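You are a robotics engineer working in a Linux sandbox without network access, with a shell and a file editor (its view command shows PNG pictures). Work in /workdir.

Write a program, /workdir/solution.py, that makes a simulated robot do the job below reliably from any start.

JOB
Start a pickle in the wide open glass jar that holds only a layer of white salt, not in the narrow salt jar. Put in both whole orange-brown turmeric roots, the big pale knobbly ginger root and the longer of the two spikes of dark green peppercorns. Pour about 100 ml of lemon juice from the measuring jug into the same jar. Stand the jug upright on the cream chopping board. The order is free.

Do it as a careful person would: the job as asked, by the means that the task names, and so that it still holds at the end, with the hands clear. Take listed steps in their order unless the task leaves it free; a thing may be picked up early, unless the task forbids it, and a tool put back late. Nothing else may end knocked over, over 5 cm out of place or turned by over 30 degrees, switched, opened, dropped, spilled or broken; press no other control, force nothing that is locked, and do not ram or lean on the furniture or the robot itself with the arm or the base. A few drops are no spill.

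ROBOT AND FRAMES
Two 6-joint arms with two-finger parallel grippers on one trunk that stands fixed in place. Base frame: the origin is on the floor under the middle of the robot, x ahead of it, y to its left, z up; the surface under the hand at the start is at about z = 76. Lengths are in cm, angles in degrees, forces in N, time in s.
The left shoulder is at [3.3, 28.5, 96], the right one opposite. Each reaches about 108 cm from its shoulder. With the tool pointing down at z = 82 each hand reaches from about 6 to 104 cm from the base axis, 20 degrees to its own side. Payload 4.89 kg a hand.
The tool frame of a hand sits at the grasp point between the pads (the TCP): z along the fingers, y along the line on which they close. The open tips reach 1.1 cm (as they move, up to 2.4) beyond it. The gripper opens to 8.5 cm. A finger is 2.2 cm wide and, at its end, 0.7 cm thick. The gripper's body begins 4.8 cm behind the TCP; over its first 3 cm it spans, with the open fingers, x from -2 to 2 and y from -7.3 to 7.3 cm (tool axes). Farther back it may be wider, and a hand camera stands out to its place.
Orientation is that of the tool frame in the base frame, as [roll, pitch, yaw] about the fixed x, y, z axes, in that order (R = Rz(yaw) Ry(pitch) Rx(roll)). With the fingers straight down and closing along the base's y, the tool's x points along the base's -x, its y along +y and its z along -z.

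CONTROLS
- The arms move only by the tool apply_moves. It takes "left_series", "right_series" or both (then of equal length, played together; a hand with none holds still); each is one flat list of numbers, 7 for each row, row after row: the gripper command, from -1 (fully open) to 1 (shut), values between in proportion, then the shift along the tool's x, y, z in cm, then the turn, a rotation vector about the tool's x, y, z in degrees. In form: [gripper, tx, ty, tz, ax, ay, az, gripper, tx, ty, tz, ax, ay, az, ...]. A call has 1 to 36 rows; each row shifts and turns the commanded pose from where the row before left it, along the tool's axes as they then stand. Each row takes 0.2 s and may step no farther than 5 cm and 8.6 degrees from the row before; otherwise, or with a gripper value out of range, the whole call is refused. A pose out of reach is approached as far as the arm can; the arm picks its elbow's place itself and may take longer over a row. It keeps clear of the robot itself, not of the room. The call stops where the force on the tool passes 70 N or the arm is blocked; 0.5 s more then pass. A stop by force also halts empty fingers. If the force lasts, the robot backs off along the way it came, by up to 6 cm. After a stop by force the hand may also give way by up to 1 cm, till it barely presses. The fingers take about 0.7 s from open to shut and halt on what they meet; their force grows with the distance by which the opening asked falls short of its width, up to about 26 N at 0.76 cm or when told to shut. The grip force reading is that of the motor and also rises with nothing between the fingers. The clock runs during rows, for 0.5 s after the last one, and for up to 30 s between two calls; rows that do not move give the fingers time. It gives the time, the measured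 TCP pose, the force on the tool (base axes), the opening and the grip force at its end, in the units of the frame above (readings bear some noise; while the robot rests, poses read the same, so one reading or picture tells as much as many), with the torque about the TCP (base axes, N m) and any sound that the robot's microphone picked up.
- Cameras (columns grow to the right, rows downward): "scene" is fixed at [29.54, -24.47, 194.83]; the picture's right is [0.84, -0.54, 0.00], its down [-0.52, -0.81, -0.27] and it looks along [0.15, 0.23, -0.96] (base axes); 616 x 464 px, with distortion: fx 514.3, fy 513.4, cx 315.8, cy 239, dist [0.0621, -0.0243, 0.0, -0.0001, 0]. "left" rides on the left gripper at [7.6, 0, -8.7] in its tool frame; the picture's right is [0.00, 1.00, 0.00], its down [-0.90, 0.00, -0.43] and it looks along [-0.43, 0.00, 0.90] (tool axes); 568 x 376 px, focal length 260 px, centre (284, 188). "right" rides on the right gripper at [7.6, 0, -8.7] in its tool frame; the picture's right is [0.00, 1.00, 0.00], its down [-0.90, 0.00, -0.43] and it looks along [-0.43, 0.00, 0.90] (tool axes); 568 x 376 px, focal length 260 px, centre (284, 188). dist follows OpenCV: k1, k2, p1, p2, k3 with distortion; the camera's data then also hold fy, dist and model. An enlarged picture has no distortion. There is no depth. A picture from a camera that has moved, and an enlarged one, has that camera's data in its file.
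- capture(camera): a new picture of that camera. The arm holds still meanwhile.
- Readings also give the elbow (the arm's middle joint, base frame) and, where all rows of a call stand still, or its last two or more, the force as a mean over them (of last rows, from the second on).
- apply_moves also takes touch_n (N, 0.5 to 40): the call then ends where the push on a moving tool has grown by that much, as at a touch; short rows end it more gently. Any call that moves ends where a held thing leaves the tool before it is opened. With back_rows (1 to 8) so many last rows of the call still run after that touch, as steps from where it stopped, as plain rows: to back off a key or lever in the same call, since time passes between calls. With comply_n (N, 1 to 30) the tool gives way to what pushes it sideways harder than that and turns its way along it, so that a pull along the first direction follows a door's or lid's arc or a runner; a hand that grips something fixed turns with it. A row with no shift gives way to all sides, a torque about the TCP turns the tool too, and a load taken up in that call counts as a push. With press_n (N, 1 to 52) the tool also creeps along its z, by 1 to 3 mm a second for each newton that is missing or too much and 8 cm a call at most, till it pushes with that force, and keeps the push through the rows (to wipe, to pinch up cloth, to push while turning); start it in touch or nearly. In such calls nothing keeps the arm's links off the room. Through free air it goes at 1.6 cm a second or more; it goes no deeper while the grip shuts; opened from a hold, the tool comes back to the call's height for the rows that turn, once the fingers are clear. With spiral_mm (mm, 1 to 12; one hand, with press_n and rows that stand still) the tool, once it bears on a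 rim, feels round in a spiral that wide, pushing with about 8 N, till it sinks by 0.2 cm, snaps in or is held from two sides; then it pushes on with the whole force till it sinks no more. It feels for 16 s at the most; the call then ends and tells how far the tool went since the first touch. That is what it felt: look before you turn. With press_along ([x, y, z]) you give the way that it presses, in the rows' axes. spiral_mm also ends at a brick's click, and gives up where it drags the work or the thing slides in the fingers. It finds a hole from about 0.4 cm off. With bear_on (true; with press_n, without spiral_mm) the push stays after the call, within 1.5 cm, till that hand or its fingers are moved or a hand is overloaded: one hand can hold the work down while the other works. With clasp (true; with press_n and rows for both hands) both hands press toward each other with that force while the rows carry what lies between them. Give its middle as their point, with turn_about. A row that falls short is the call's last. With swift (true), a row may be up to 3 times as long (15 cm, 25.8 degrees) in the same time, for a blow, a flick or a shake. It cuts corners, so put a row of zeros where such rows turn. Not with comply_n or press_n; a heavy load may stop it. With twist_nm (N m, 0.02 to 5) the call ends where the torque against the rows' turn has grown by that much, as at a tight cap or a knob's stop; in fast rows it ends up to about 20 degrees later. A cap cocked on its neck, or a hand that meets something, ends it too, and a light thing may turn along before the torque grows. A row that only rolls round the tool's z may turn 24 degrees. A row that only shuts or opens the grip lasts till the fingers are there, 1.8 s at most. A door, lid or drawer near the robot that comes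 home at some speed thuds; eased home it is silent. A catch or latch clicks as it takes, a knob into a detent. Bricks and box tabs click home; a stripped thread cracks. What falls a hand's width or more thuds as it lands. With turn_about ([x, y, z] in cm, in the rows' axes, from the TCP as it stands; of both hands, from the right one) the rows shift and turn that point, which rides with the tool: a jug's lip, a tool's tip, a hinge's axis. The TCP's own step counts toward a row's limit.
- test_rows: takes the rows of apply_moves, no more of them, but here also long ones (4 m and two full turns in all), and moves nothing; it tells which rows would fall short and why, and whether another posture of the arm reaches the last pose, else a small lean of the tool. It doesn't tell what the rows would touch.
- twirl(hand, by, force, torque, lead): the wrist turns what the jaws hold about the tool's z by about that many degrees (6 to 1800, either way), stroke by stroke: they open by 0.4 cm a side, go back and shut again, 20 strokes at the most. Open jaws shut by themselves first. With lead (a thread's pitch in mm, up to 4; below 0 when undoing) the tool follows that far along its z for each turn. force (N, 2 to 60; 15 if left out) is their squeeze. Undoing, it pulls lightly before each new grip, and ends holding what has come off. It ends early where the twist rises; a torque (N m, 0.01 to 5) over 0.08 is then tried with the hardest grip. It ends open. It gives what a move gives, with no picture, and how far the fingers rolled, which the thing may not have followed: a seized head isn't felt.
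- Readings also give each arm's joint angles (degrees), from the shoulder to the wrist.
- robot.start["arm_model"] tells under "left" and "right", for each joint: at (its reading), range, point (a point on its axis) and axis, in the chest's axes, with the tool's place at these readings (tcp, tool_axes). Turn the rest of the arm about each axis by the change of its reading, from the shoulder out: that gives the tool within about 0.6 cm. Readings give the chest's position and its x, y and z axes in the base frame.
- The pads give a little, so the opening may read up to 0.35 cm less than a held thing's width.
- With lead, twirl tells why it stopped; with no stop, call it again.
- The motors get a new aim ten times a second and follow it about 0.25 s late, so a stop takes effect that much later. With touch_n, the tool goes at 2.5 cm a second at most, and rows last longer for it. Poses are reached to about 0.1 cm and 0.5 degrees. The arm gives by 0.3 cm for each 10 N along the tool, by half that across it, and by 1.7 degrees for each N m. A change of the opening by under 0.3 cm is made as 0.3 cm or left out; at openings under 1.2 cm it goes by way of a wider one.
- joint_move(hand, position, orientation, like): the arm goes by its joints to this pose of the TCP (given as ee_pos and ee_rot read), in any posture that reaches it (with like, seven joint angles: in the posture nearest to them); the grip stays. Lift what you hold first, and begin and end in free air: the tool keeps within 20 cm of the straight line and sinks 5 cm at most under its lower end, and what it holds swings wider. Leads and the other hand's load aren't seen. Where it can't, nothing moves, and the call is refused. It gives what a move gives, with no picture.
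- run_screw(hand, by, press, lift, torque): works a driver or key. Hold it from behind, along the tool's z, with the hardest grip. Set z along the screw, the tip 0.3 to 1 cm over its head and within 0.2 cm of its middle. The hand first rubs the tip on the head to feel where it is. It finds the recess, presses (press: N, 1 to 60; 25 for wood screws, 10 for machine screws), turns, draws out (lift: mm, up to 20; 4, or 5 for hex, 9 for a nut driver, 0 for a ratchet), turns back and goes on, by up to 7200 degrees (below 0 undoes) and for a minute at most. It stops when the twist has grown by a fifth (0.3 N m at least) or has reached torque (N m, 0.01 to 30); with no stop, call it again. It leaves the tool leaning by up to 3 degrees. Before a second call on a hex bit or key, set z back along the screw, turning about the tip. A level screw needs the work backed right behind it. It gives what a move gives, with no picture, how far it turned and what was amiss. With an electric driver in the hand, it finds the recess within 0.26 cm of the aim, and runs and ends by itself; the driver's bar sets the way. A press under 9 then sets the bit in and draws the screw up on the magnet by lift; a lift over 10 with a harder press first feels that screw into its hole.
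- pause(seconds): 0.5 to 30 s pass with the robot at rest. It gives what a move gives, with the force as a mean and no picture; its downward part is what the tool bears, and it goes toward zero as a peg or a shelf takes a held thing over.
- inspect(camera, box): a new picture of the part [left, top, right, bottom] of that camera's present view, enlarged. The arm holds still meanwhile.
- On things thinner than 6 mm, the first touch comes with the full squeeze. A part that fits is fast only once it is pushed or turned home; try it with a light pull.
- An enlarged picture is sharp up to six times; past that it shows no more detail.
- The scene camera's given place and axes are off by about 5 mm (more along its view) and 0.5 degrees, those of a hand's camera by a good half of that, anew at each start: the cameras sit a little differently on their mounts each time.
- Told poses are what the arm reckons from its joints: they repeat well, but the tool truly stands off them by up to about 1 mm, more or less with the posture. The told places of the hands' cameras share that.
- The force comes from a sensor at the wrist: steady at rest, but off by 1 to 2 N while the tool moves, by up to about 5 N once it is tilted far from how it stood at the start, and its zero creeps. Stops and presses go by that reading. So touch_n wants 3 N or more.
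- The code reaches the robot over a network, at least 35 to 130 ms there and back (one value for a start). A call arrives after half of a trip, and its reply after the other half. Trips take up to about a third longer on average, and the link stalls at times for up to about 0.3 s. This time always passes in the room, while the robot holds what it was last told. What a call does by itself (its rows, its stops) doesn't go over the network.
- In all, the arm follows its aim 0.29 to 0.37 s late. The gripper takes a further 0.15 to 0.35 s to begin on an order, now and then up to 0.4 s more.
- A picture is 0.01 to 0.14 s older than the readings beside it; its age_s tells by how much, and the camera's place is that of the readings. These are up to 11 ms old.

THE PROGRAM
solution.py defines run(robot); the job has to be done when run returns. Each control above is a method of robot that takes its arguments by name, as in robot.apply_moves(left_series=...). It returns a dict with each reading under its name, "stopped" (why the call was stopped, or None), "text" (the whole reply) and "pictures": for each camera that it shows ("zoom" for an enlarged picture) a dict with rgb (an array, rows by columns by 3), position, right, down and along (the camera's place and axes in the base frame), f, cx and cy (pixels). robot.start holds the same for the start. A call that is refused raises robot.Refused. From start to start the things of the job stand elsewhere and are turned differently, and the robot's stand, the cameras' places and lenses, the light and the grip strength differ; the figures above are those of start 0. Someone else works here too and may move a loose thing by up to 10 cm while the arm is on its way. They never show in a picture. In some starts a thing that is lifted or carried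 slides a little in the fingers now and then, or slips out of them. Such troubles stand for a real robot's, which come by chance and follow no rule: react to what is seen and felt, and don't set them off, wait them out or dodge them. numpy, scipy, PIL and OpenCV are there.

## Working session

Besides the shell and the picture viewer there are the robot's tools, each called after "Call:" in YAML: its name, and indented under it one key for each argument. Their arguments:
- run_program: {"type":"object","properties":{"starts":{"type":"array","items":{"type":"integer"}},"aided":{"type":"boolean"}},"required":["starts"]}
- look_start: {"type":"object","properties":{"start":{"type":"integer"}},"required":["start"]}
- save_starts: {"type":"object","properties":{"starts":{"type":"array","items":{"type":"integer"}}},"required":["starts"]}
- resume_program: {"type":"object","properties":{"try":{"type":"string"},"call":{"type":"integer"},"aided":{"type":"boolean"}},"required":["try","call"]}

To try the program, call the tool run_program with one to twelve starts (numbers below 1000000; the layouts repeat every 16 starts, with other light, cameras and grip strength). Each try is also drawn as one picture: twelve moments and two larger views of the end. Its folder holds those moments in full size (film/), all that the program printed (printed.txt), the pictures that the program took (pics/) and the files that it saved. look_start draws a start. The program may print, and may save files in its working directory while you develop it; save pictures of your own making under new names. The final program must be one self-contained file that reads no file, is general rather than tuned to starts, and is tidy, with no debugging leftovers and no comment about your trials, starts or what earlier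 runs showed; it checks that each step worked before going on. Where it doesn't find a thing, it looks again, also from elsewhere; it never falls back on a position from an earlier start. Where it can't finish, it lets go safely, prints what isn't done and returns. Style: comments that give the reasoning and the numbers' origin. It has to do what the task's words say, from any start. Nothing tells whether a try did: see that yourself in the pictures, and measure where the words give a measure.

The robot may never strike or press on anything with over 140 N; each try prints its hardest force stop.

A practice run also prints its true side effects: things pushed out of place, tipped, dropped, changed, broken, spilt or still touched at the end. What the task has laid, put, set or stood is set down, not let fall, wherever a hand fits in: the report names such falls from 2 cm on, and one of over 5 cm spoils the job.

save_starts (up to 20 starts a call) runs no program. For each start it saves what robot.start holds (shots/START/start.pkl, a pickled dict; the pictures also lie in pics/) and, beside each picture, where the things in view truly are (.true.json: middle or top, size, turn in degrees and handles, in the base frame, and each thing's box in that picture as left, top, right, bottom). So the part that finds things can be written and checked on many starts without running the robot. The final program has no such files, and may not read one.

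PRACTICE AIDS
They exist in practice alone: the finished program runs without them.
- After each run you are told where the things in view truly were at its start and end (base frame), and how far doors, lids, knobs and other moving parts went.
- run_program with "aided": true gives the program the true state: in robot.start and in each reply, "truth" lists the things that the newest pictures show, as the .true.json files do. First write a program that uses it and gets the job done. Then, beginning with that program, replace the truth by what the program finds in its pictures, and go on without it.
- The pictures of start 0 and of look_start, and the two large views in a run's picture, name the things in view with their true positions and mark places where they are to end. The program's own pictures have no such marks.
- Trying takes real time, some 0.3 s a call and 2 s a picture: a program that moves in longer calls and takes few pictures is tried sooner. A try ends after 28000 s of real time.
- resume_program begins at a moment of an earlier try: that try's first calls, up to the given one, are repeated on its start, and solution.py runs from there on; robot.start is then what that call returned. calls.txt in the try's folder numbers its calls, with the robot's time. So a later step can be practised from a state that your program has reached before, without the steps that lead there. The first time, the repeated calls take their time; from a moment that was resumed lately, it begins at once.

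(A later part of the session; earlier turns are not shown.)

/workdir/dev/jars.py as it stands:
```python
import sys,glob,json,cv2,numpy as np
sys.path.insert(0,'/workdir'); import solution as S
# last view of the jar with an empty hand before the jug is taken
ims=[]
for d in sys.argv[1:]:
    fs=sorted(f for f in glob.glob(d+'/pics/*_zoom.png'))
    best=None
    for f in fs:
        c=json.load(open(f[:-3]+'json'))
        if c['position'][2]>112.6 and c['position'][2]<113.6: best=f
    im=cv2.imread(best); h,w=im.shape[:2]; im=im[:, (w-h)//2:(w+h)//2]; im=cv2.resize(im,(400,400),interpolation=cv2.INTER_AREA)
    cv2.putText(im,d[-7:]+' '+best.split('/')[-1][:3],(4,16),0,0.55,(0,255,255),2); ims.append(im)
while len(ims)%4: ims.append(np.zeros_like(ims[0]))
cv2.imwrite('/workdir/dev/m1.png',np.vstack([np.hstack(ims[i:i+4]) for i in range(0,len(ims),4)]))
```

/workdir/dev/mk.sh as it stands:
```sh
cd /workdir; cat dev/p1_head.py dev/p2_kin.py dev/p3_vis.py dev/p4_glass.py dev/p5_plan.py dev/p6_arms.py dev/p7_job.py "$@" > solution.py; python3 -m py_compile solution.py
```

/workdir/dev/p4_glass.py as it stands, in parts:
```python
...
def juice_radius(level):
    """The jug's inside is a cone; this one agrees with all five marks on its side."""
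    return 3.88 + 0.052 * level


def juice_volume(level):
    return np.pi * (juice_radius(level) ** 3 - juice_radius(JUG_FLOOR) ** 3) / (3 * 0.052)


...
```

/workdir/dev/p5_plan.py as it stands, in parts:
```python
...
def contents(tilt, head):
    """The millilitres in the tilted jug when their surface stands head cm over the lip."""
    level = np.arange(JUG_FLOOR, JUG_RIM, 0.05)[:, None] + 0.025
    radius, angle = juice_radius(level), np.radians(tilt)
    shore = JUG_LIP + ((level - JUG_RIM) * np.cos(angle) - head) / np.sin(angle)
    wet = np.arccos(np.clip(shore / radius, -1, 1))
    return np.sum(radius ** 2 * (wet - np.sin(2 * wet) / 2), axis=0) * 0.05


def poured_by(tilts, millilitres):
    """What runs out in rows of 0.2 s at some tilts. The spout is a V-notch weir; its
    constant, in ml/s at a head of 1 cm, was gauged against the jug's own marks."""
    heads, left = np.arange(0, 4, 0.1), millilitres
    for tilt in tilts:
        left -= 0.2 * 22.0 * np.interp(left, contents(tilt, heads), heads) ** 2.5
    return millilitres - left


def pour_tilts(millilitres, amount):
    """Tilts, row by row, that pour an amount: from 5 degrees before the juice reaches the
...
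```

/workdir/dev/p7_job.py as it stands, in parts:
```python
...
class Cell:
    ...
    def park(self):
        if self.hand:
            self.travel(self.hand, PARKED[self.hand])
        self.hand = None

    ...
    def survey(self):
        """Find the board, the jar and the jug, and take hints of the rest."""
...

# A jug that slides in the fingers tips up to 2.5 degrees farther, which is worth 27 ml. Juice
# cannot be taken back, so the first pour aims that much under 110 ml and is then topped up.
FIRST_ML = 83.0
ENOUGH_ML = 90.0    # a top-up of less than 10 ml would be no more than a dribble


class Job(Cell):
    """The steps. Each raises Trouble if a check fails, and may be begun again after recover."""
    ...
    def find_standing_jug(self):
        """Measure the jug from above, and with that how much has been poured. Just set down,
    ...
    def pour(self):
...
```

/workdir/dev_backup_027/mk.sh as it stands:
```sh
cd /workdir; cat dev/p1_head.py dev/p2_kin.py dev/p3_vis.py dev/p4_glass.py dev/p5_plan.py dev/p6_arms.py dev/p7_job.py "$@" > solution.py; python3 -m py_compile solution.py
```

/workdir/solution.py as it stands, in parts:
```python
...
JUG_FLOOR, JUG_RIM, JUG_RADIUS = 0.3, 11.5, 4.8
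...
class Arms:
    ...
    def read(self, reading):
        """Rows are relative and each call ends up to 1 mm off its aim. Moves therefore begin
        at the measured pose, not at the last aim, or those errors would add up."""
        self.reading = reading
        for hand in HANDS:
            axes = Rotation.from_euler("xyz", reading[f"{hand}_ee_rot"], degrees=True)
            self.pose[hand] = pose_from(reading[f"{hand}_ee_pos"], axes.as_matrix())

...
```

View /workdir/dev/m1.png

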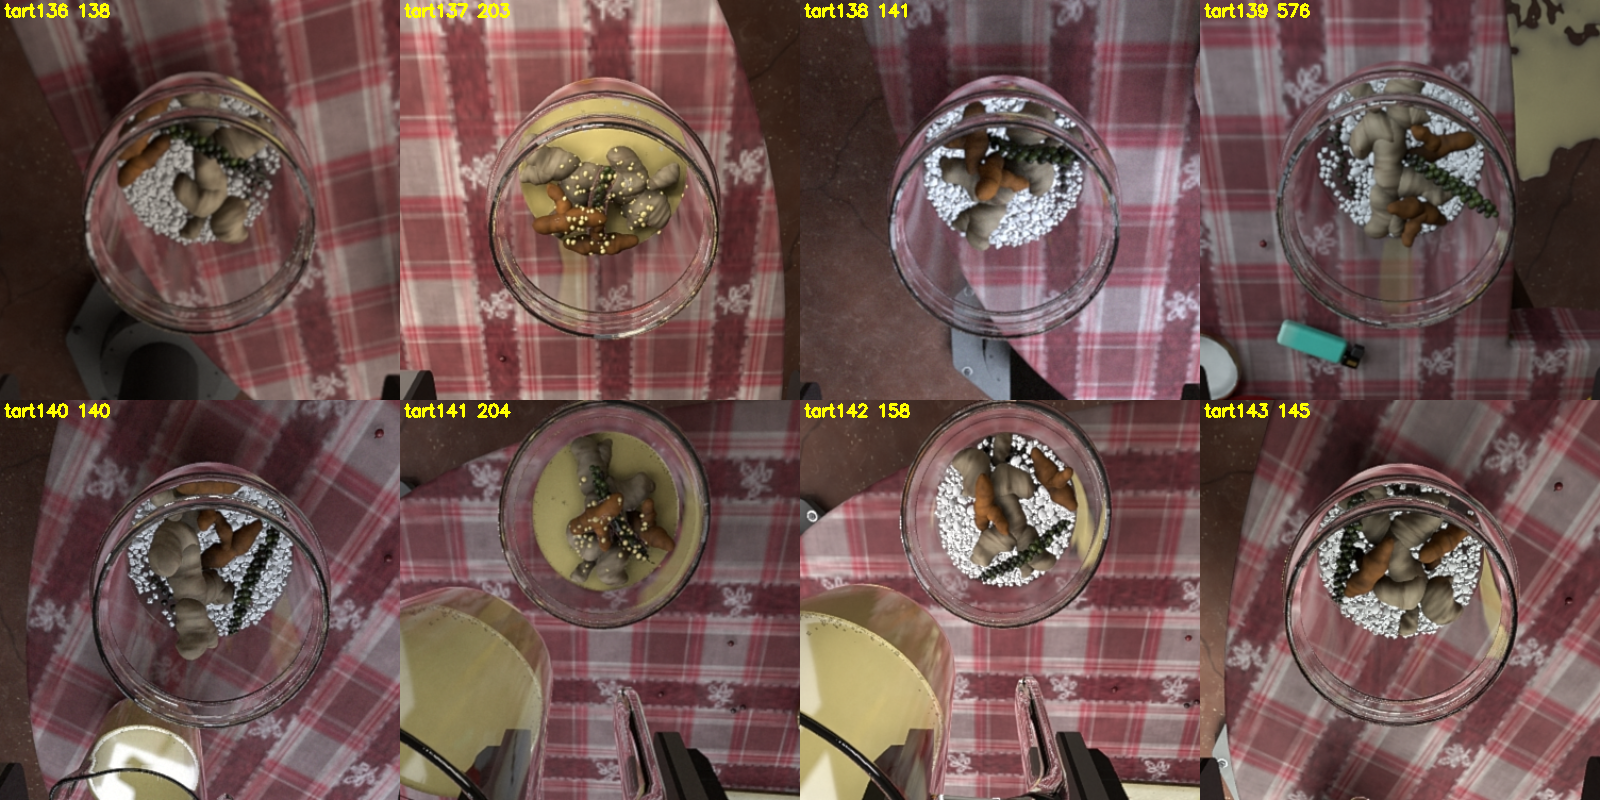

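Call:
run_program:
  starts: [144,145,146,147,148,149,150,151,152,153,154,155]

```text
start 144: the program ran to its end; ended at 405 s after 183 calls; force stops 0; side effects: none; picture: runs/056_start144/film.png
truly, at the start (base frame, cm): turmeric root middle [25.2, -8.9, 76.8], turned 32.0 degrees; wide jar middle [61.4, 14.3, 83.6], turned 82.0 degrees; turmeric root middle [59.3, -24.4, 76.8], turned -99.0 degrees; ginger root middle [50.5, -33.6, 77.4], turned 96.0 degrees; green pepper spike middle [76.7, -8.7, 77.4], turned -60.0 degrees; measuring jug middle [39.8, -5.8, 81.8], turned -101.0 degrees; chopping board top [79.8, -12.8, 76.8], turned 88.0 degrees; orange lid middle [68.0, -44.0, 88.9], turned 90.0 degrees; small pickle jar middle [68.0, -44.0, 82.9], turned 90.0 degrees
truly, at the end (base frame, cm): turmeric root middle [61.8, 16.1, 80.4], turned 102.0 degrees; wide jar middle [61.4, 14.3, 83.6], turned 83.0 degrees; turmeric root middle [63.8, 14.9, 78.9], turned -151.0 degrees; ginger root middle [61.9, 14.2, 78.0], turned -108.0 degrees; measuring jug middle [77.2, -11.5, 82.6], turned 120.0 degrees; chopping board top [79.8, -12.8, 76.8], turned 88.0 degrees
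truly, parts that move: lighter button slides from 0 (shut) to 4 (open) mm: -0 at the start, -0 to -0 on the way, -0 at the end
Done; 101 ml of juice were poured.

start 145: the program ran to its end; ended at 429 s after 204 calls; force stops 0; side effects: none; picture: runs/056_start145/film.png
truly, at the start (base frame, cm): turmeric root middle [52.6, -17.7, 76.8], turned 98.0 degrees; wide jar middle [71.6, 7.2, 83.6], turned 53.0 degrees; turmeric root middle [68.4, -43.5, 76.8], turned -102.0 degrees; ginger root middle [62.2, -20.5, 77.4], turned -76.0 degrees; green pepper spike middle [93.6, -24.3, 77.4], turned -156.0 degrees; measuring jug middle [46.2, -3.1, 81.8], turned 163.0 degrees; chopping board top [89.9, -22.7, 76.8], turned 88.0 degrees; orange lid middle [78.0, -54.0, 88.9], turned 90.0 degrees; small pickle jar middle [78.0, -54.0, 82.9], turned 90.0 degrees
truly, at the end (base frame, cm): turmeric root middle [71.3, 5.4, 77.7], turned -80.0 degrees; wide jar middle [71.6, 7.2, 83.6], turned 53.0 degrees; ginger root middle [69.5, 9.7, 81.5], turned -173.0 degrees; green pepper spike middle [74.8, 7.7, 78.0], turned 64.0 degrees; measuring jug middle [86.8, -21.0, 82.6], turned 124.0 degrees; chopping board top [89.9, -22.7, 76.8], turned 88.0 degrees
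truly, parts that move: lighter button slides from 0 (shut) to 4 (open) mm: -0 at the start, -0 to -0 on the way, -0 at the end
Done; 96 ml of juice were poured.

start 146: the program ran to its end; ended at 404 s after 186 calls; force stops 0; side effects: none; picture: runs/056_start146/film.png
truly, at the start (base frame, cm): turmeric root middle [32.9, -14.4, 76.8], turned -26.0 degrees; wide jar middle [51.4, 7.7, 83.6], turned -140.0 degrees; turmeric root middle [52.9, -22.8, 76.8], turned 74.0 degrees; ginger root middle [53.6, -33.8, 77.4], turned 111.0 degrees; green pepper spike middle [85.3, -17.1, 77.4], turned -29.0 degrees; measuring jug middle [32.8, 0.2, 81.8], turned 0.0 degrees; chopping board top [79.8, -12.7, 76.8], turned 88.0 degrees; orange lid middle [68.0, -44.0, 88.9], turned 90.0 degrees; small pickle jar middle [68.0, -44.0, 82.9], turned 90.0 degrees; green pepper spike middle [64.5, -7.1, 76.5], turned 90.0 degrees
truly, at the end (base frame, cm): turmeric root middle [51.0, 8.7, 80.0], turned 132.0 degrees; wide jar middle [51.4, 7.7, 83.6], turned -140.0 degrees; turmeric root middle [53.6, 7.4, 79.3], turned 52.0 degrees; ginger root middle [51.9, 8.0, 78.4], turned 119.0 degrees; green pepper spike middle [54.6, 9.1, 79.1], turned -45.0 degrees; measuring jug middle [79.7, -13.0, 82.6], turned 0.0 degrees; chopping board top [79.8, -12.7, 76.8], turned 88.0 degrees
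Done; 103 ml of juice were poured.

start 147: the program ran to its end; ended at 334 s after 155 calls; force stops 0; side effects: none; picture: runs/056_start147/film.png
truly, at the start (base frame, cm): turmeric root middle [77.9, -6.7, 76.8], turned 139.0 degrees; wide jar middle [56.7, 16.3, 83.6], turned -74.0 degrees; turmeric root middle [48.9, -12.7, 76.8], turned 3.0 degrees; ginger root middle [83.9, -21.2, 77.4], turned -133.0 degrees; green pepper spike middle [91.1, 14.8, 77.4], turned 95.0 degrees; measuring jug middle [66.6, -0.8, 81.8], turned -166.0 degrees; chopping board top [93.8, 12.1, 76.8], turned 133.0 degrees
truly, at the end (base frame, cm): turmeric root middle [56.0, 17.1, 80.5], turned 119.0 degrees; wide jar middle [56.7, 16.2, 83.6], turned -74.0 degrees; ginger root middle [57.2, 15.9, 78.0], turned -114.0 degrees; green pepper spike middle [58.8, 16.5, 78.9], turned -86.0 degrees; measuring jug middle [91.2, 11.3, 82.6], turned 148.0 degrees; chopping board top [93.8, 12.1, 76.8], turned 133.0 degrees
truly, parts that move: lighter button slides from 0 (shut) to 4 (open) mm: -0 at the start, -0 to -0 on the way, -0 at the end
Done; 98 ml of juice were poured.

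start 148: the program ran to its end; ended at 528 s after 244 calls; force stops 0; side effects: none; picture: runs/056_start148/film.png
truly, at the start (base frame, cm): turmeric root middle [62.5, -13.2, 76.8], turned -36.0 degrees; wide jar middle [71.9, 11.9, 83.6], turned -177.0 degrees; turmeric root middle [41.8, -37.9, 76.8], turned 24.0 degrees; ginger root middle [70.4, -23.0, 77.4], turned -10.0 degrees; green pepper spike middle [83.0, -17.9, 77.4], turned -176.0 degrees; measuring jug middle [54.0, -0.9, 81.8], turned -30.0 degrees; chopping board top [89.8, -17.8, 76.8], turned 88.0 degrees
truly, at the end (base frame, cm): wide jar middle [71.9, 11.9, 83.6], turned -177.0 degrees; turmeric root middle [68.9, 11.6, 77.7], turned -59.0 degrees; ginger root middle [73.0, 11.7, 78.1], turned -89.0 degrees; green pepper spike middle [73.5, 13.4, 79.1], turned -29.0 degrees; measuring jug middle [90.1, -17.9, 82.6], turned 171.0 degrees; chopping board top [89.8, -17.8, 76.8], turned 88.0 degrees
truly, parts that move: lighter button slides from 0 (shut) to 4 (open) mm: -0 at the start, -0 to -0 on the way, -0 at the end
Trouble: the fingers are not flat on the jug's handle and wall.
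Done; 106 ml of juice were poured.

start 149: the program ran to its end; ended at 339 s after 155 calls; force stops 0; side effects: none; picture: runs/056_start149/film.png
truly, at the start (base frame, cm): turmeric root middle [45.2, -0.3, 76.8], turned -64.0 degrees; wide jar middle [67.2, 20.9, 83.6], turned -88.0 degrees; turmeric root middle [59.2, -19.8, 76.8], turned -47.0 degrees; ginger root middle [56.5, -2.6, 77.4], turned 44.0 degrees; green pepper spike middle [89.7, -10.4, 77.4], turned 122.0 degrees; measuring jug middle [42.7, 12.9, 81.8], turned -110.0 degrees; chopping board top [84.8, -7.8, 76.8], turned 88.0 degrees; orange lid middle [73.0, -39.0, 88.9], turned 90.0 degrees
truly, at the end (base frame, cm): turmeric root middle [69.7, 19.1, 79.2], turned 84.0 degrees; wide jar middle [67.2, 20.9, 83.6], turned -88.0 degrees; turmeric root middle [66.3, 17.6, 78.4], turned 121.0 degrees; ginger root middle [67.4, 22.3, 78.2], turned 0.0 degrees; green pepper spike middle [67.4, 19.1, 79.3], turned -91.0 degrees; measuring jug middle [81.3, -6.5, 82.6], turned 108.0 degrees; chopping board top [84.8, -7.8, 76.8], turned 88.0 degrees
truly, parts that move: lighter button slides from 0 (shut) to 4 (open) mm: -0 at the start, -0 to -0 on the way, -0 at the end
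Done; 101 ml of juice were poured.

start 150: the program ran to its end; ended at 318 s after 153 calls; force stops 0; side effects: none; picture: runs/056_start150/film.png
truly, at the start (base frame, cm): turmeric root middle [35.8, -26.3, 76.8], turned -168.0 degrees; wide jar middle [65.2, 22.4, 83.6], turned -35.0 degrees; turmeric root middle [32.2, -12.4, 76.8], turned 9.0 degrees; ginger root middle [58.5, -23.2, 77.4], turned 16.0 degrees; green pepper spike middle [76.5, -10.8, 77.4], turned -104.0 degrees; measuring jug middle [33.8, 5.5, 81.8], turned 107.0 degrees; chopping board top [79.8, -12.8, 76.8], turned 88.0 degrees; orange lid middle [68.0, -44.0, 88.9], turned 90.0 degrees
truly, at the end (base frame, cm): turmeric root middle [69.2, 23.5, 78.9], turned -62.0 degrees; wide jar middle [65.2, 22.4, 83.6], turned -35.0 degrees; turmeric root middle [63.4, 25.1, 78.1], turned -110.0 degrees; ginger root middle [64.7, 22.7, 78.5], turned -118.0 degrees; measuring jug middle [78.1, -11.0, 82.6], turned 96.0 degrees; chopping board top [79.8, -12.8, 76.8], turned 88.0 degrees
truly, parts that move: lighter button slides from 0 (shut) to 4 (open) mm: -0 at the start, -0 to -0 on the way, -0 at the end
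Done; 98 ml of juice were poured.

start 151: the program ran to its end; ended at 325 s after 156 calls; force stops 0; side effects: none; picture: runs/056_start151/film.png
truly, at the start (base frame, cm): turmeric root middle [38.4, 8.2, 76.8], turned 31.0 degrees; wide jar middle [60.1, 22.0, 83.6], turned 90.0 degrees; turmeric root middle [28.5, 2.0, 76.8], turned -134.0 degrees; ginger root middle [52.5, -25.2, 77.4], turned 63.0 degrees; green pepper spike middle [71.6, -8.4, 77.4], turned 165.0 degrees; measuring jug middle [50.0, 2.2, 81.8], turned -95.0 degrees; chopping board top [79.8, -12.8, 76.8], turned 88.0 degrees; orange lid middle [68.0, -44.0, 88.9], turned 90.0 degrees
truly, at the end (base frame, cm): turmeric root middle [60.0, 23.0, 79.7], turned 89.0 degrees; wide jar middle [60.1, 22.0, 83.6], turned 90.0 degrees; ginger root middle [59.3, 22.7, 78.4], turned -138.0 degrees; green pepper spike middle [63.2, 21.5, 78.6], turned -130.0 degrees; measuring jug middle [77.1, -11.5, 82.6], turned 127.0 degrees; chopping board top [79.8, -12.8, 76.8], turned 88.0 degrees
truly, parts that move: lighter button slides from 0 (shut) to 4 (open) mm: -0 at the start, -0 to -0 on the way, -0 at the end
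Done; 103 ml of juice were poured.

start 152: the program ran to its end; ended at 369 s after 185 calls; force stops 0; side effects: none; picture: runs/056_start152/film.png
truly, at the start (base frame, cm): turmeric root middle [48.1, -18.8, 76.8], turned 114.0 degrees; wide jar middle [56.8, 22.6, 83.6], turned -74.0 degrees; turmeric root middle [58.3, -20.3, 76.8], turned -99.0 degrees; ginger root middle [84.3, -17.5, 77.4], turned -55.0 degrees; green pepper spike middle [88.5, 12.4, 77.4], turned -138.0 degrees; measuring jug middle [57.9, -0.4, 81.8], turned 75.0 degrees; chopping board top [93.8, 12.1, 76.8], turned 133.0 degrees
truly, at the end (base frame, cm): turmeric root middle [56.7, 25.0, 79.3], turned 116.0 degrees; wide jar middle [56.8, 22.6, 83.6], turned -74.0 degrees; turmeric root middle [55.0, 26.1, 78.1], turned -56.0 degrees; ginger root middle [57.8, 21.7, 78.4], turned 34.0 degrees; measuring jug middle [91.4, 11.7, 82.6], turned 151.0 degrees; chopping board top [93.8, 12.1, 76.8], turned 133.0 degrees
truly, parts that move: lighter button slides from 0 (shut) to 4 (open) mm: -0 at the start, -0 to -0 on the way, -0 at the end
Done; 99 ml of juice were poured.

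start 153: the program ran to its end; ended at 387 s after 182 calls; force stops 0; side effects: none; picture: runs/056_start153/film.png
truly, at the start (base frame, cm): turmeric root middle [53.5, 0.7, 76.8], turned -53.0 degrees; wide jar middle [55.4, 19.4, 83.6], turned 4.0 degrees; turmeric root middle [38.5, -23.8, 76.8], turned -173.0 degrees; ginger root middle [58.0, -17.0, 77.4], turned -37.0 degrees; green pepper spike middle [89.6, -10.2, 77.4], turned -115.0 degrees; measuring jug middle [41.3, 10.2, 81.8], turned -101.0 degrees; chopping board top [84.8, -7.8, 76.8], turned 88.0 degrees; orange lid middle [73.0, -39.0, 88.9], turned 90.0 degrees
truly, at the end (base frame, cm): turmeric root middle [56.0, 20.8, 80.6], turned -114.0 degrees; wide jar middle [55.4, 19.4, 83.6], turned 4.0 degrees; ginger root middle [56.7, 19.7, 78.4], turned 95.0 degrees; measuring jug middle [80.8, -6.3, 82.6], turned 119.0 degrees; chopping board top [84.8, -7.8, 76.8], turned 88.0 degrees
truly, parts that move: lighter button slides from 0 (shut) to 4 (open) mm: -0 at the start, -0 to -0 on the way, -0 at the end
Done; 94 ml of juice were poured.

start 154: the program ran to its end; ended at 332 s after 156 calls; force stops 0; side effects: none; picture: runs/056_start154/film.png
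truly, at the start (base frame, cm): turmeric root middle [39.5, -6.8, 76.8], turned 9.0 degrees; wide jar middle [55.9, 9.6, 83.6], turned -82.0 degrees; turmeric root middle [29.4, -29.6, 76.8], turned -170.0 degrees; ginger root middle [56.4, -32.7, 77.4], turned -91.0 degrees; green pepper spike middle [86.4, -22.0, 77.4], turned -20.0 degrees; measuring jug middle [61.2, -6.4, 81.8], turned 164.0 degrees; chopping board top [84.9, -22.7, 76.8], turned 88.0 degrees; orange lid middle [73.0, -54.0, 88.9], turned 90.0 degrees
truly, at the end (base frame, cm): turmeric root middle [58.7, 8.5, 78.6], turned -41.0 degrees; wide jar middle [55.9, 9.6, 83.6], turned -82.0 degrees; turmeric root middle [57.3, 8.4, 79.9], turned 118.0 degrees; ginger root middle [56.7, 9.6, 78.5], turned 99.0 degrees; green pepper spike middle [55.6, 12.8, 79.3], turned -28.0 degrees; measuring jug middle [84.6, -22.7, 82.6], turned 4.0 degrees; chopping board top [84.9, -22.7, 76.8], turned 88.0 degrees
truly, parts that move: lighter button slides from 0 (shut) to 4 (open) mm: -0 at the start, -0 to -0 on the way, -0 at the end
Done; 94 ml of juice were poured.

start 155: the program ran to its end; ended at 332 s after 156 calls; force stops 0; side effects: none; picture: runs/056_start155/film.png
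truly, at the start (base frame, cm): turmeric root middle [42.6, 19.4, 76.8], turned 169.0 degrees; wide jar middle [65.5, 26.5, 83.6], turned -104.0 degrees; turmeric root middle [44.5, -11.0, 76.8], turned 47.0 degrees; ginger root middle [49.7, -27.8, 77.4], turned 171.0 degrees; green pepper spike middle [78.4, -7.2, 77.4], turned 138.0 degrees; measuring jug middle [41.1, 7.9, 81.8], turned -161.0 degrees; chopping board top [79.8, -7.8, 76.8], turned 88.0 degrees; orange lid middle [68.0, -39.0, 88.9], turned 90.0 degrees; small pickle jar middle [68.0, -39.0, 82.9], turned 90.0 degrees
truly, at the end (base frame, cm): turmeric root middle [68.7, 24.9, 78.5], turned -78.0 degrees; wide jar middle [65.5, 26.5, 83.6], turned -104.0 degrees; turmeric root middle [69.3, 23.9, 77.8], turned -66.0 degrees; ginger root middle [65.1, 26.6, 78.4], turned -105.0 degrees; green pepper spike middle [65.0, 27.9, 79.6], turned -123.0 degrees; measuring jug middle [78.3, -8.0, 82.6], turned 62.0 degrees; chopping board top [79.8, -7.8, 76.8], turned 88.0 degrees
truly, parts that move: lighter button slides from 0 (shut) to 4 (open) mm: -0 at the start, -0 to -0 on the way, -0 at the end
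Done; 89 ml of juice were poured.
```

```bash
cd /workdir; python3 dev/jars.py runs/056_*; cp dev/m1.png dev/m56.png; cat > dev/exp10.py <<'EOF'

def run(robot):
    import contextlib
    with open('log.txt','w') as f, contextlib.redirect_stdout(f):
        job=Job(robot); job.survey()
        job.jar=np.array([62.0,34.0]) if job.jar[1]<18 else np.array([45.0,36.0])
        job.see_jar_again=lambda: True
        job.pour(); a=job.poured
        job.find_standing_jug(); job.park()
    print('full %.1f poured %.1f %.1f'%(job.full,a,job.poured))
EOF
sh dev/mk.sh dev/shim.py dev/exp10.py
```

```text
(no output)
```

View /workdir/dev/m56.png

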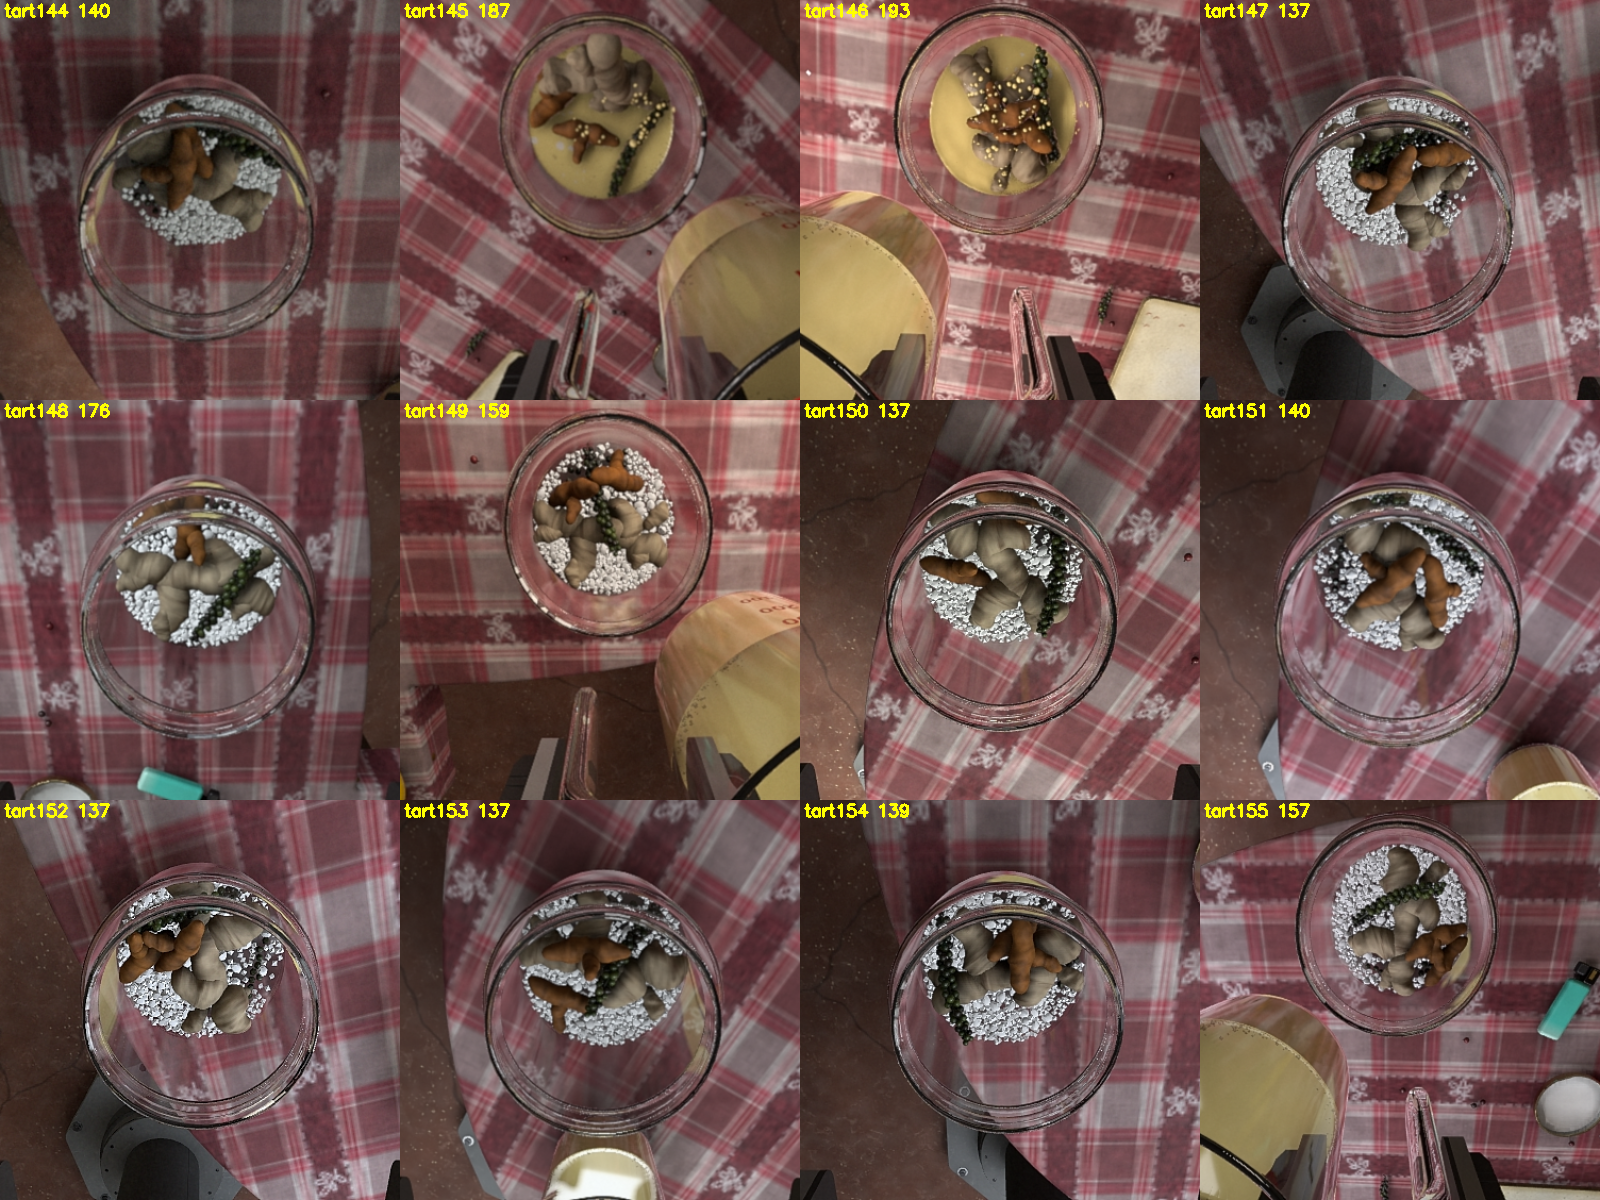

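Call:
run_program:
  starts: [1,2,10,4]
  aided: true

```text
start 1: the program ran to its end; ended at 135 s after 58 calls; force stops 0; side effects: spilled 88 ml or g; something was spilt; picture: runs/057_start1/film.png
truly, at the start (base frame, cm): turmeric root middle [52.6, -17.7, 76.8], turned 98.0 degrees; wide jar middle [71.6, 7.2, 83.6], turned 53.0 degrees; turmeric root middle [68.4, -43.5, 76.8], turned -102.0 degrees; ginger root middle [62.2, -20.5, 77.4], turned -76.0 degrees; green pepper spike middle [93.6, -24.3, 77.4], turned -156.0 degrees; measuring jug middle [46.2, -3.1, 81.8], turned 163.0 degrees; chopping board top [89.9, -22.7, 76.8], turned 88.0 degrees; orange lid middle [78.0, -54.0, 88.9], turned 90.0 degrees
truly, at the end (base frame, cm): turmeric root middle [52.6, -17.7, 76.8], turned 98.0 degrees; wide jar middle [71.6, 7.2, 83.6], turned 53.0 degrees; turmeric root middle [68.4, -43.5, 76.8], turned -102.0 degrees; ginger root middle [62.2, -20.5, 77.4], turned -76.0 degrees; green pepper spike middle [93.6, -24.3, 77.4], turned -156.0 degrees; measuring jug middle [46.0, -3.2, 81.8], turned 169.0 degrees; chopping board top [89.9, -22.7, 76.8], turned 88.0 degrees
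truly, parts that move: lighter button slides from 0 (shut) to 4 (open) mm: -0 at the start, -0 to -0 on the way, -0 at the end
full 270.7 poured 91.9 92.0

start 2: the program ran to its end; ended at 130 s after 60 calls; force stops 0; side effects: spilled 91 ml or g; something was spilt; picture: runs/057_start2/film.png
truly, at the start (base frame, cm): turmeric root middle [32.9, -14.4, 76.8], turned -26.0 degrees; wide jar middle [51.4, 7.7, 83.6], turned -140.0 degrees; turmeric root middle [52.9, -22.8, 76.8], turned 74.0 degrees; ginger root middle [53.6, -33.8, 77.4], turned 111.0 degrees; green pepper spike middle [85.3, -17.1, 77.4], turned -29.0 degrees; measuring jug middle [32.8, 0.2, 81.8], turned 0.0 degrees; chopping board top [79.8, -12.7, 76.8], turned 88.0 degrees; orange lid middle [68.0, -44.0, 88.9], turned 90.0 degrees; small pickle jar middle [68.0, -44.0, 82.9], turned 90.0 degrees
truly, at the end (base frame, cm): turmeric root middle [32.9, -14.4, 76.8], turned -26.0 degrees; wide jar middle [51.4, 7.7, 83.6], turned -140.0 degrees; turmeric root middle [52.9, -22.8, 76.8], turned 74.0 degrees; ginger root middle [53.6, -33.8, 77.4], turned 111.0 degrees; green pepper spike middle [85.3, -17.3, 77.4], turned -34.0 degrees; measuring jug middle [79.1, -10.6, 82.6], turned 122.0 degrees; chopping board top [79.8, -12.7, 76.8], turned 88.0 degrees
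truly, parts that move: lighter button slides from 0 (shut) to 4 (open) mm: -0 at the start, -0 to -0 on the way, -0 at the end
full 250.8 poured 93.5 94.6

start 10: the program ran to its end; ended at 199 s after 84 calls; force stops 0; side effects: spilled 100 ml or g; something was spilt; picture: runs/057_start10/film.png
truly, at the start (base frame, cm): turmeric root middle [39.5, -6.8, 76.8], turned 9.0 degrees; wide jar middle [55.9, 9.6, 83.6], turned -82.0 degrees; turmeric root middle [29.4, -29.6, 76.8], turned -170.0 degrees; ginger root middle [56.4, -32.7, 77.4], turned -91.0 degrees; green pepper spike middle [86.4, -22.0, 77.4], turned -20.0 degrees; measuring jug middle [61.2, -6.4, 81.8], turned 164.0 degrees; chopping board top [84.9, -22.7, 76.8], turned 88.0 degrees; orange lid middle [73.0, -54.0, 88.9], turned 90.0 degrees
truly, at the end (base frame, cm): turmeric root middle [39.5, -6.8, 76.8], turned 9.0 degrees; wide jar middle [55.9, 9.6, 83.6], turned -82.0 degrees; turmeric root middle [29.4, -29.6, 76.8], turned -170.0 degrees; ginger root middle [56.4, -32.7, 77.4], turned -91.0 degrees; green pepper spike middle [86.4, -22.0, 77.4], turned -20.0 degrees; measuring jug middle [60.8, -6.3, 81.8], turned 161.0 degrees; chopping board top [84.9, -22.7, 76.8], turned 88.0 degrees
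truly, parts that move: lighter button slides from 0 (shut) to 4 (open) mm: -0 at the start, -0 to -0 on the way, -0 at the end
full 281.9 poured 106.0 106.1

start 4: the program ran to its end; ended at 194 s after 85 calls; force stops 0; side effects: spilled 92 ml or g; something was spilt; picture: runs/057_start4/film.png
truly, at the start (base frame, cm): turmeric root middle [62.5, -13.2, 76.8], turned -36.0 degrees; wide jar middle [71.9, 11.9, 83.6], turned -177.0 degrees; turmeric root middle [41.8, -37.9, 76.8], turned 24.0 degrees; ginger root middle [70.4, -23.0, 77.4], turned -10.0 degrees; green pepper spike middle [83.0, -17.9, 77.4], turned -176.0 degrees; measuring jug middle [54.0, -0.9, 81.8], turned -30.0 degrees; chopping board top [89.8, -17.8, 76.8], turned 88.0 degrees
truly, at the end (base frame, cm): turmeric root middle [62.5, -13.2, 76.8], turned -36.0 degrees; wide jar middle [71.9, 11.9, 83.6], turned -177.0 degrees; turmeric root middle [41.8, -37.9, 76.8], turned 24.0 degrees; ginger root middle [70.4, -23.0, 77.4], turned -10.0 degrees; green pepper spike middle [83.0, -17.9, 77.4], turned -176.0 degrees; measuring jug middle [54.2, -0.9, 81.8], turned -30.0 degrees; chopping board top [89.8, -17.8, 76.8], turned 88.0 degrees
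truly, parts that move: lighter button slides from 0 (shut) to 4 (open) mm: -0 at the start, -0 to -0 on the way, -0 at the end
full 298.9 poured 96.6 96.7
```

```bash
cd /workdir; python3 - <<'EOF'
def sub(p,old,new):
    s=open(p).read(); assert old in s,(p,old); open(p,'w').write(s.replace(old,new))
sub('dev/p4_glass.py','''def juice_volume(level):
    return np.pi * (juice_radius(level) ** 3 - juice_radius(JUG_FLOOR) ** 3) / (3 * 0.052)
''','''ML_PER_CM3 = 0.95       # of that cone, gauged against known amounts of juice


def juice_volume(level):
    cone = np.pi * (juice_radius(level) ** 3 - juice_radius(JUG_FLOOR) ** 3) / (3 * 0.052)
    return ML_PER_CM3 * cone
''')
sub('dev/p5_plan.py',"    return np.sum(radius ** 2 * (wet - np.sin(2 * wet) / 2), axis=0) * 0.05\n","    return ML_PER_CM3 * np.sum(radius ** 2 * (wet - np.sin(2 * wet) / 2), axis=0) * 0.05\n")
sub('dev/p5_plan.py',"was gauged against the jug's own marks.","was gauged by the fall of the level in the jug.")
sub('dev/p5_plan.py',"left -= 0.2 * 22.0 *","left -= 0.2 * 21.0 *")
sub('dev/p7_job.py','''# A jug that slides in the fingers tips up to 2.5 degrees farther, which is worth 27 ml. Juice
# cannot be taken back, so the first pour aims that much under 110 ml and is then topped up.
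FIRST_ML = 83.0
ENOUGH_ML = 90.0    # a top-up of less than 10 ml would be no more than a dribble
''','''# A jug that slides in the fingers tips up to 2.5 degrees farther, which is worth 26 ml. Juice
# cannot be taken back, so the first pour aims low enough to bear that and is then topped up.
FIRST_ML = 80.0
ENOUGH_ML = 93.0    # a top-up is good to about 6 ml, so a smaller one would gain nothing
''')
EOF
python3 dev/final.py; cp solution.py dev/final_058.py; python3 - <<'EOF'
import sys; sys.path.insert(0,'/workdir/dev')
import final_056 as A, final_058 as B, numpy as np
for ml,am in ((250,83),(170,17),(160,8),(330,83)):
    a=A.pour_tilts(ml,am); b=B.pour_tilts(ml*.95,am*.95); print(len(a),len(b),round(max(a),2),round(max(b),2),round(a[0],2),round(b[0],2))
EOF
sh dev/mk.sh dev/shim.py dev/exp10.py
```

```text
unused ['_', 'run']
undefined ['Rotation', 'cv2', 'dataclass', 'least_squares', 'np', 'product', 'trouble']
1625 lines
31 31 61.02 61.01 43.94 43.94
12 12 62.98 62.97 50.62 50.62
10 10 62.37 62.35 51.5 51.5
31 31 54.48 54.47 36.29 36.29
```

Call:
run_program:
  starts: [17,18,26,20,3,8,13,15]
  aided: true

```text
start 17: the program ran to its end; ended at 203 s after 83 calls; force stops 0; side effects: spilled 100 ml or g; something was spilt; picture: runs/058_start17/film.png
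truly, at the start (base frame, cm): turmeric root middle [52.6, -17.7, 76.8], turned 98.0 degrees; wide jar middle [71.6, 7.2, 83.6], turned 53.0 degrees; turmeric root middle [68.4, -43.5, 76.8], turned -102.0 degrees; ginger root middle [62.2, -20.5, 77.4], turned -76.0 degrees; green pepper spike middle [93.6, -24.3, 77.4], turned -156.0 degrees; measuring jug middle [46.2, -3.1, 81.8], turned 163.0 degrees; chopping board top [89.8, -22.8, 76.8], turned 88.0 degrees
truly, at the end (base frame, cm): turmeric root middle [52.6, -17.7, 76.8], turned 98.0 degrees; wide jar middle [71.6, 7.2, 83.6], turned 53.0 degrees; turmeric root middle [68.4, -43.5, 76.8], turned -102.0 degrees; ginger root middle [62.2, -20.5, 77.4], turned -76.0 degrees; green pepper spike middle [93.6, -24.3, 77.4], turned -156.0 degrees; measuring jug middle [45.9, -3.0, 81.8], turned 164.0 degrees; chopping board top [89.8, -22.8, 76.8], turned 88.0 degrees
truly, parts that move: lighter button slides from 0 (shut) to 4 (open) mm: -0 at the start, -0 to -0 on the way, -0 at the end
full 228.7 poured 96.3 96.7

start 18: the program ran to its end; ended at 132 s after 64 calls; force stops 0; side effects: spilled 91 ml or g; something was spilt; picture: runs/058_start18/film.png
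truly, at the start (base frame, cm): turmeric root middle [32.9, -14.4, 76.8], turned -26.0 degrees; wide jar middle [51.4, 7.7, 83.6], turned -140.0 degrees; turmeric root middle [52.9, -22.8, 76.8], turned 74.0 degrees; ginger root middle [53.6, -33.8, 77.4], turned 111.0 degrees; green pepper spike middle [85.3, -17.1, 77.4], turned -29.0 degrees; measuring jug middle [32.8, 0.2, 81.8], turned 0.0 degrees; chopping board top [79.8, -12.8, 76.8], turned 88.0 degrees; orange lid middle [68.0, -44.0, 88.9], turned 90.0 degrees
truly, at the end (base frame, cm): turmeric root middle [32.9, -14.4, 76.8], turned -26.0 degrees; wide jar middle [51.4, 7.7, 83.6], turned -140.0 degrees; turmeric root middle [52.9, -22.8, 76.8], turned 74.0 degrees; ginger root middle [53.6, -33.8, 77.4], turned 111.0 degrees; green pepper spike middle [85.3, -17.1, 77.4], turned -29.0 degrees; measuring jug middle [77.7, -11.5, 82.6], turned 118.0 degrees; chopping board top [79.8, -12.8, 76.8], turned 88.0 degrees
full 280.1 poured 94.8 95.3

start 26: the program ran to its end; ended at 198 s after 84 calls; force stops 0; side effects: spilled 100 ml or g; something was spilt; picture: runs/058_start26/film.png
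truly, at the start (base frame, cm): turmeric root middle [39.5, -6.8, 76.8], turned 9.0 degrees; wide jar middle [55.9, 9.6, 83.6], turned -82.0 degrees; turmeric root middle [29.4, -29.6, 76.8], turned -170.0 degrees; ginger root middle [56.4, -32.7, 77.4], turned -91.0 degrees; green pepper spike middle [86.4, -22.0, 77.4], turned -20.0 degrees; measuring jug middle [61.2, -6.5, 81.8], turned 163.0 degrees; chopping board top [84.8, -22.8, 76.8], turned 88.0 degrees; orange lid middle [73.0, -54.0, 88.9], turned 90.0 degrees; small pickle jar middle [73.0, -54.0, 82.9], turned 90.0 degrees
truly, at the end (base frame, cm): turmeric root middle [39.5, -6.8, 76.8], turned 9.0 degrees; wide jar middle [55.9, 9.6, 83.6], turned -82.0 degrees; turmeric root middle [29.4, -29.6, 76.8], turned -170.0 degrees; ginger root middle [56.4, -32.7, 77.4], turned -91.0 degrees; green pepper spike middle [86.4, -22.0, 77.4], turned -20.0 degrees; measuring jug middle [61.0, -6.4, 81.8], turned 164.0 degrees; chopping board top [84.8, -22.8, 76.8], turned 88.0 degrees
truly, parts that move: lighter button slides from 0 (shut) to 4 (open) mm: -0 at the start, -0 to -0 on the way, -0 at the end
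full 288.5 poured 96.8 97.8

start 20: the program ran to its end; ended at 186 s after 85 calls; force stops 0; side effects: spilled 96 ml or g; something was spilt; picture: runs/058_start20/film.png
truly, at the start (base frame, cm): turmeric root middle [62.5, -13.2, 76.8], turned -36.0 degrees; wide jar middle [71.9, 11.9, 83.6], turned -177.0 degrees; turmeric root middle [41.8, -37.9, 76.8], turned 24.0 degrees; ginger root middle [70.4, -23.0, 77.4], turned -10.0 degrees; green pepper spike middle [83.0, -17.9, 77.4], turned -176.0 degrees; measuring jug middle [54.0, -0.9, 81.8], turned -30.0 degrees; chopping board top [89.8, -17.8, 76.8], turned 88.0 degrees
truly, at the end (base frame, cm): turmeric root middle [62.5, -13.2, 76.8], turned -36.0 degrees; wide jar middle [71.9, 11.9, 83.6], turned -177.0 degrees; turmeric root middle [41.8, -37.9, 76.8], turned 24.0 degrees; ginger root middle [70.4, -23.0, 77.4], turned -10.0 degrees; green pepper spike middle [83.0, -17.9, 77.4], turned -176.0 degrees; measuring jug middle [54.4, -1.1, 81.8], turned -30.0 degrees; chopping board top [89.8, -17.8, 76.8], turned 88.0 degrees
truly, parts that move: lighter button slides from 0 (shut) to 4 (open) mm: -0 at the start, -0 to -0 on the way, -0 at the end
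full 267.7 poured 96.1 96.3

start 3: the program ran to its end; ended at 160 s after 74 calls; force stops 0; side effects: spilled 75 ml or g; something was spilt; picture: runs/058_start3/film.png
truly, at the start (base frame, cm): turmeric root middle [77.9, -6.7, 76.8], turned 139.0 degrees; wide jar middle [56.7, 16.3, 83.6], turned -74.0 degrees; turmeric root middle [48.9, -12.7, 76.8], turned 3.0 degrees; ginger root middle [83.9, -21.2, 77.4], turned -133.0 degrees; green pepper spike middle [91.1, 14.8, 77.4], turned 95.0 degrees; measuring jug middle [66.6, -0.8, 81.8], turned -166.0 degrees; chopping board top [93.8, 12.1, 76.8], turned 133.0 degrees
truly, at the end (base frame, cm): turmeric root middle [77.9, -6.7, 76.8], turned 139.0 degrees; wide jar middle [56.7, 16.3, 83.6], turned -74.0 degrees; turmeric root middle [48.9, -12.7, 76.8], turned 3.0 degrees; ginger root middle [83.9, -21.2, 77.4], turned -133.0 degrees; green pepper spike middle [91.1, 14.9, 77.4], turned 95.0 degrees; measuring jug middle [92.4, 11.9, 83.5], turned 155.0 degrees; chopping board top [93.8, 12.1, 76.8], turned 133.0 degrees
truly, parts that move: lighter button slides from 0 (shut) to 4 (open) mm: -0 at the start, -0 to -0 on the way, -0 at the end
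full 254.7 poured 177.0 178.7

start 8: the program ran to its end; ended at 143 s after 69 calls; force stops 0; side effects: spilled 82 ml or g; something was spilt; picture: runs/058_start8/film.png
truly, at the start (base frame, cm): turmeric root middle [48.1, -18.8, 76.8], turned 114.0 degrees; wide jar middle [56.8, 22.6, 83.6], turned -74.0 degrees; turmeric root middle [58.3, -20.3, 76.8], turned -99.0 degrees; ginger root middle [84.3, -17.5, 77.4], turned -55.0 degrees; green pepper spike middle [88.5, 12.4, 77.4], turned -138.0 degrees; measuring jug middle [57.9, -0.4, 81.8], turned 75.0 degrees; chopping board top [93.8, 12.1, 76.8], turned 133.0 degrees
truly, at the end (base frame, cm): turmeric root middle [48.1, -18.8, 76.8], turned 114.0 degrees; wide jar middle [56.8, 22.6, 83.6], turned -74.0 degrees; turmeric root middle [58.3, -20.3, 76.8], turned -99.0 degrees; ginger root middle [84.3, -17.5, 77.4], turned -55.0 degrees; green pepper spike middle [88.0, 13.0, 77.4], turned -138.0 degrees; measuring jug middle [92.9, 11.0, 83.4], turned 150.0 degrees
truly, parts that move: lighter button slides from 0 (shut) to 4 (open) mm: -0 at the start, -0 to -0 on the way, -0 at the end
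full 319.2 poured 163.6 165.0

start 13: the program ran to its end; ended at 218 s after 89 calls; force stops 0; side effects: spilled 100 ml or g; something was spilt; picture: runs/058_start13/film.png
truly, at the start (base frame, cm): turmeric root middle [46.9, -12.5, 76.8], turned 93.0 degrees; wide jar middle [60.1, 17.0, 83.6], turned 90.0 degrees; turmeric root middle [32.5, -42.9, 76.8], turned 166.0 degrees; ginger root middle [62.2, -28.8, 77.4], turned 87.0 degrees; green pepper spike middle [79.8, -15.0, 77.4], turned 164.0 degrees; measuring jug middle [52.5, 0.2, 81.8], turned 108.0 degrees; chopping board top [79.8, -17.7, 76.8], turned 88.0 degrees; orange lid middle [68.0, -49.0, 88.9], turned 90.0 degrees; small pickle jar middle [68.0, -49.0, 82.9], turned 90.0 degrees
truly, at the end (base frame, cm): turmeric root middle [46.9, -12.5, 76.8], turned 93.0 degrees; wide jar middle [60.1, 17.0, 83.6], turned 90.0 degrees; turmeric root middle [32.5, -42.9, 76.8], turned 166.0 degrees; ginger root middle [62.2, -28.8, 77.4], turned 87.0 degrees; green pepper spike middle [79.8, -15.0, 77.4], turned 164.0 degrees; measuring jug middle [73.1, -16.4, 82.6], turned 117.0 degrees; chopping board top [79.8, -17.7, 76.8], turned 88.0 degrees; orange lid middle [68.0, -49.0, 88.9], turned 90.0 degrees
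truly, parts that move: lighter button slides from 0 (shut) to 4 (open) mm: -0 at the start, -0 to -0 on the way, -0 at the end
full 301.7 poured 107.4 106.6

start 15: the program crashed; ended at 185 s after 102 calls; force stops 0; side effects: spilled 65 ml or g; something was spilt; picture: runs/058_start15/film.png
truly, at the start (base frame, cm): turmeric root middle [31.6, -10.9, 76.8], turned 129.0 degrees; wide jar middle [67.8, 13.1, 83.6], turned -15.0 degrees; turmeric root middle [44.2, -23.8, 76.8], turned -101.0 degrees; ginger root middle [76.8, -36.6, 77.4], turned -4.0 degrees; green pepper spike middle [80.3, -15.4, 77.4], turned 84.0 degrees; measuring jug middle [43.7, 4.2, 81.8], turned 20.0 degrees; chopping board top [84.8, -17.8, 76.8], turned 88.0 degrees
truly, at the end (base frame, cm): turmeric root middle [31.6, -10.9, 76.8], turned 129.0 degrees; wide jar middle [67.8, 13.1, 83.6], turned -15.0 degrees; turmeric root middle [44.2, -23.8, 76.8], turned -101.0 degrees; ginger root middle [76.8, -36.6, 77.4], turned -4.0 degrees; green pepper spike middle [80.4, -15.5, 77.6], turned 83.0 degrees; measuring jug middle [79.7, -18.7, 83.6], turned 152.0 degrees; chopping board top [84.8, -17.8, 76.8], turned 88.0 degrees; orange lid middle [73.0, -49.0, 88.9], turned 90.0 degrees; green pepper spike middle [69.5, -12.2, 76.5], turned 90.0 degrees; peppercorn middle [70.8, -13.8, 76.3], turned 90.0 degrees
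truly, parts that move: lighter button slides from 0 (shut) to 4 (open) mm: -0 at the start, -0 to -0 on the way, -0 at the end
Traceback (most recent call last):
  File "solution.py", line 1715, in run
    job.pour(); a=job.poured
    ~~~~~~~~^^
  File "solution.py", line 1521, in pour
    self.find_standing_jug()
    ~~~~~~~~~~~~~~~~~~~~~~^^
  File "solution.py", line 1449, in find_standing_jug
    self.jug = self.search("jug")
               ~~~~~~~~~~~^^^^^^^
  File "solution.py", line 1206, in search
    raise Trouble(f"the {kind} is nowhere in sight")
<run_path>.Trouble: the jug is nowhere in sight
```

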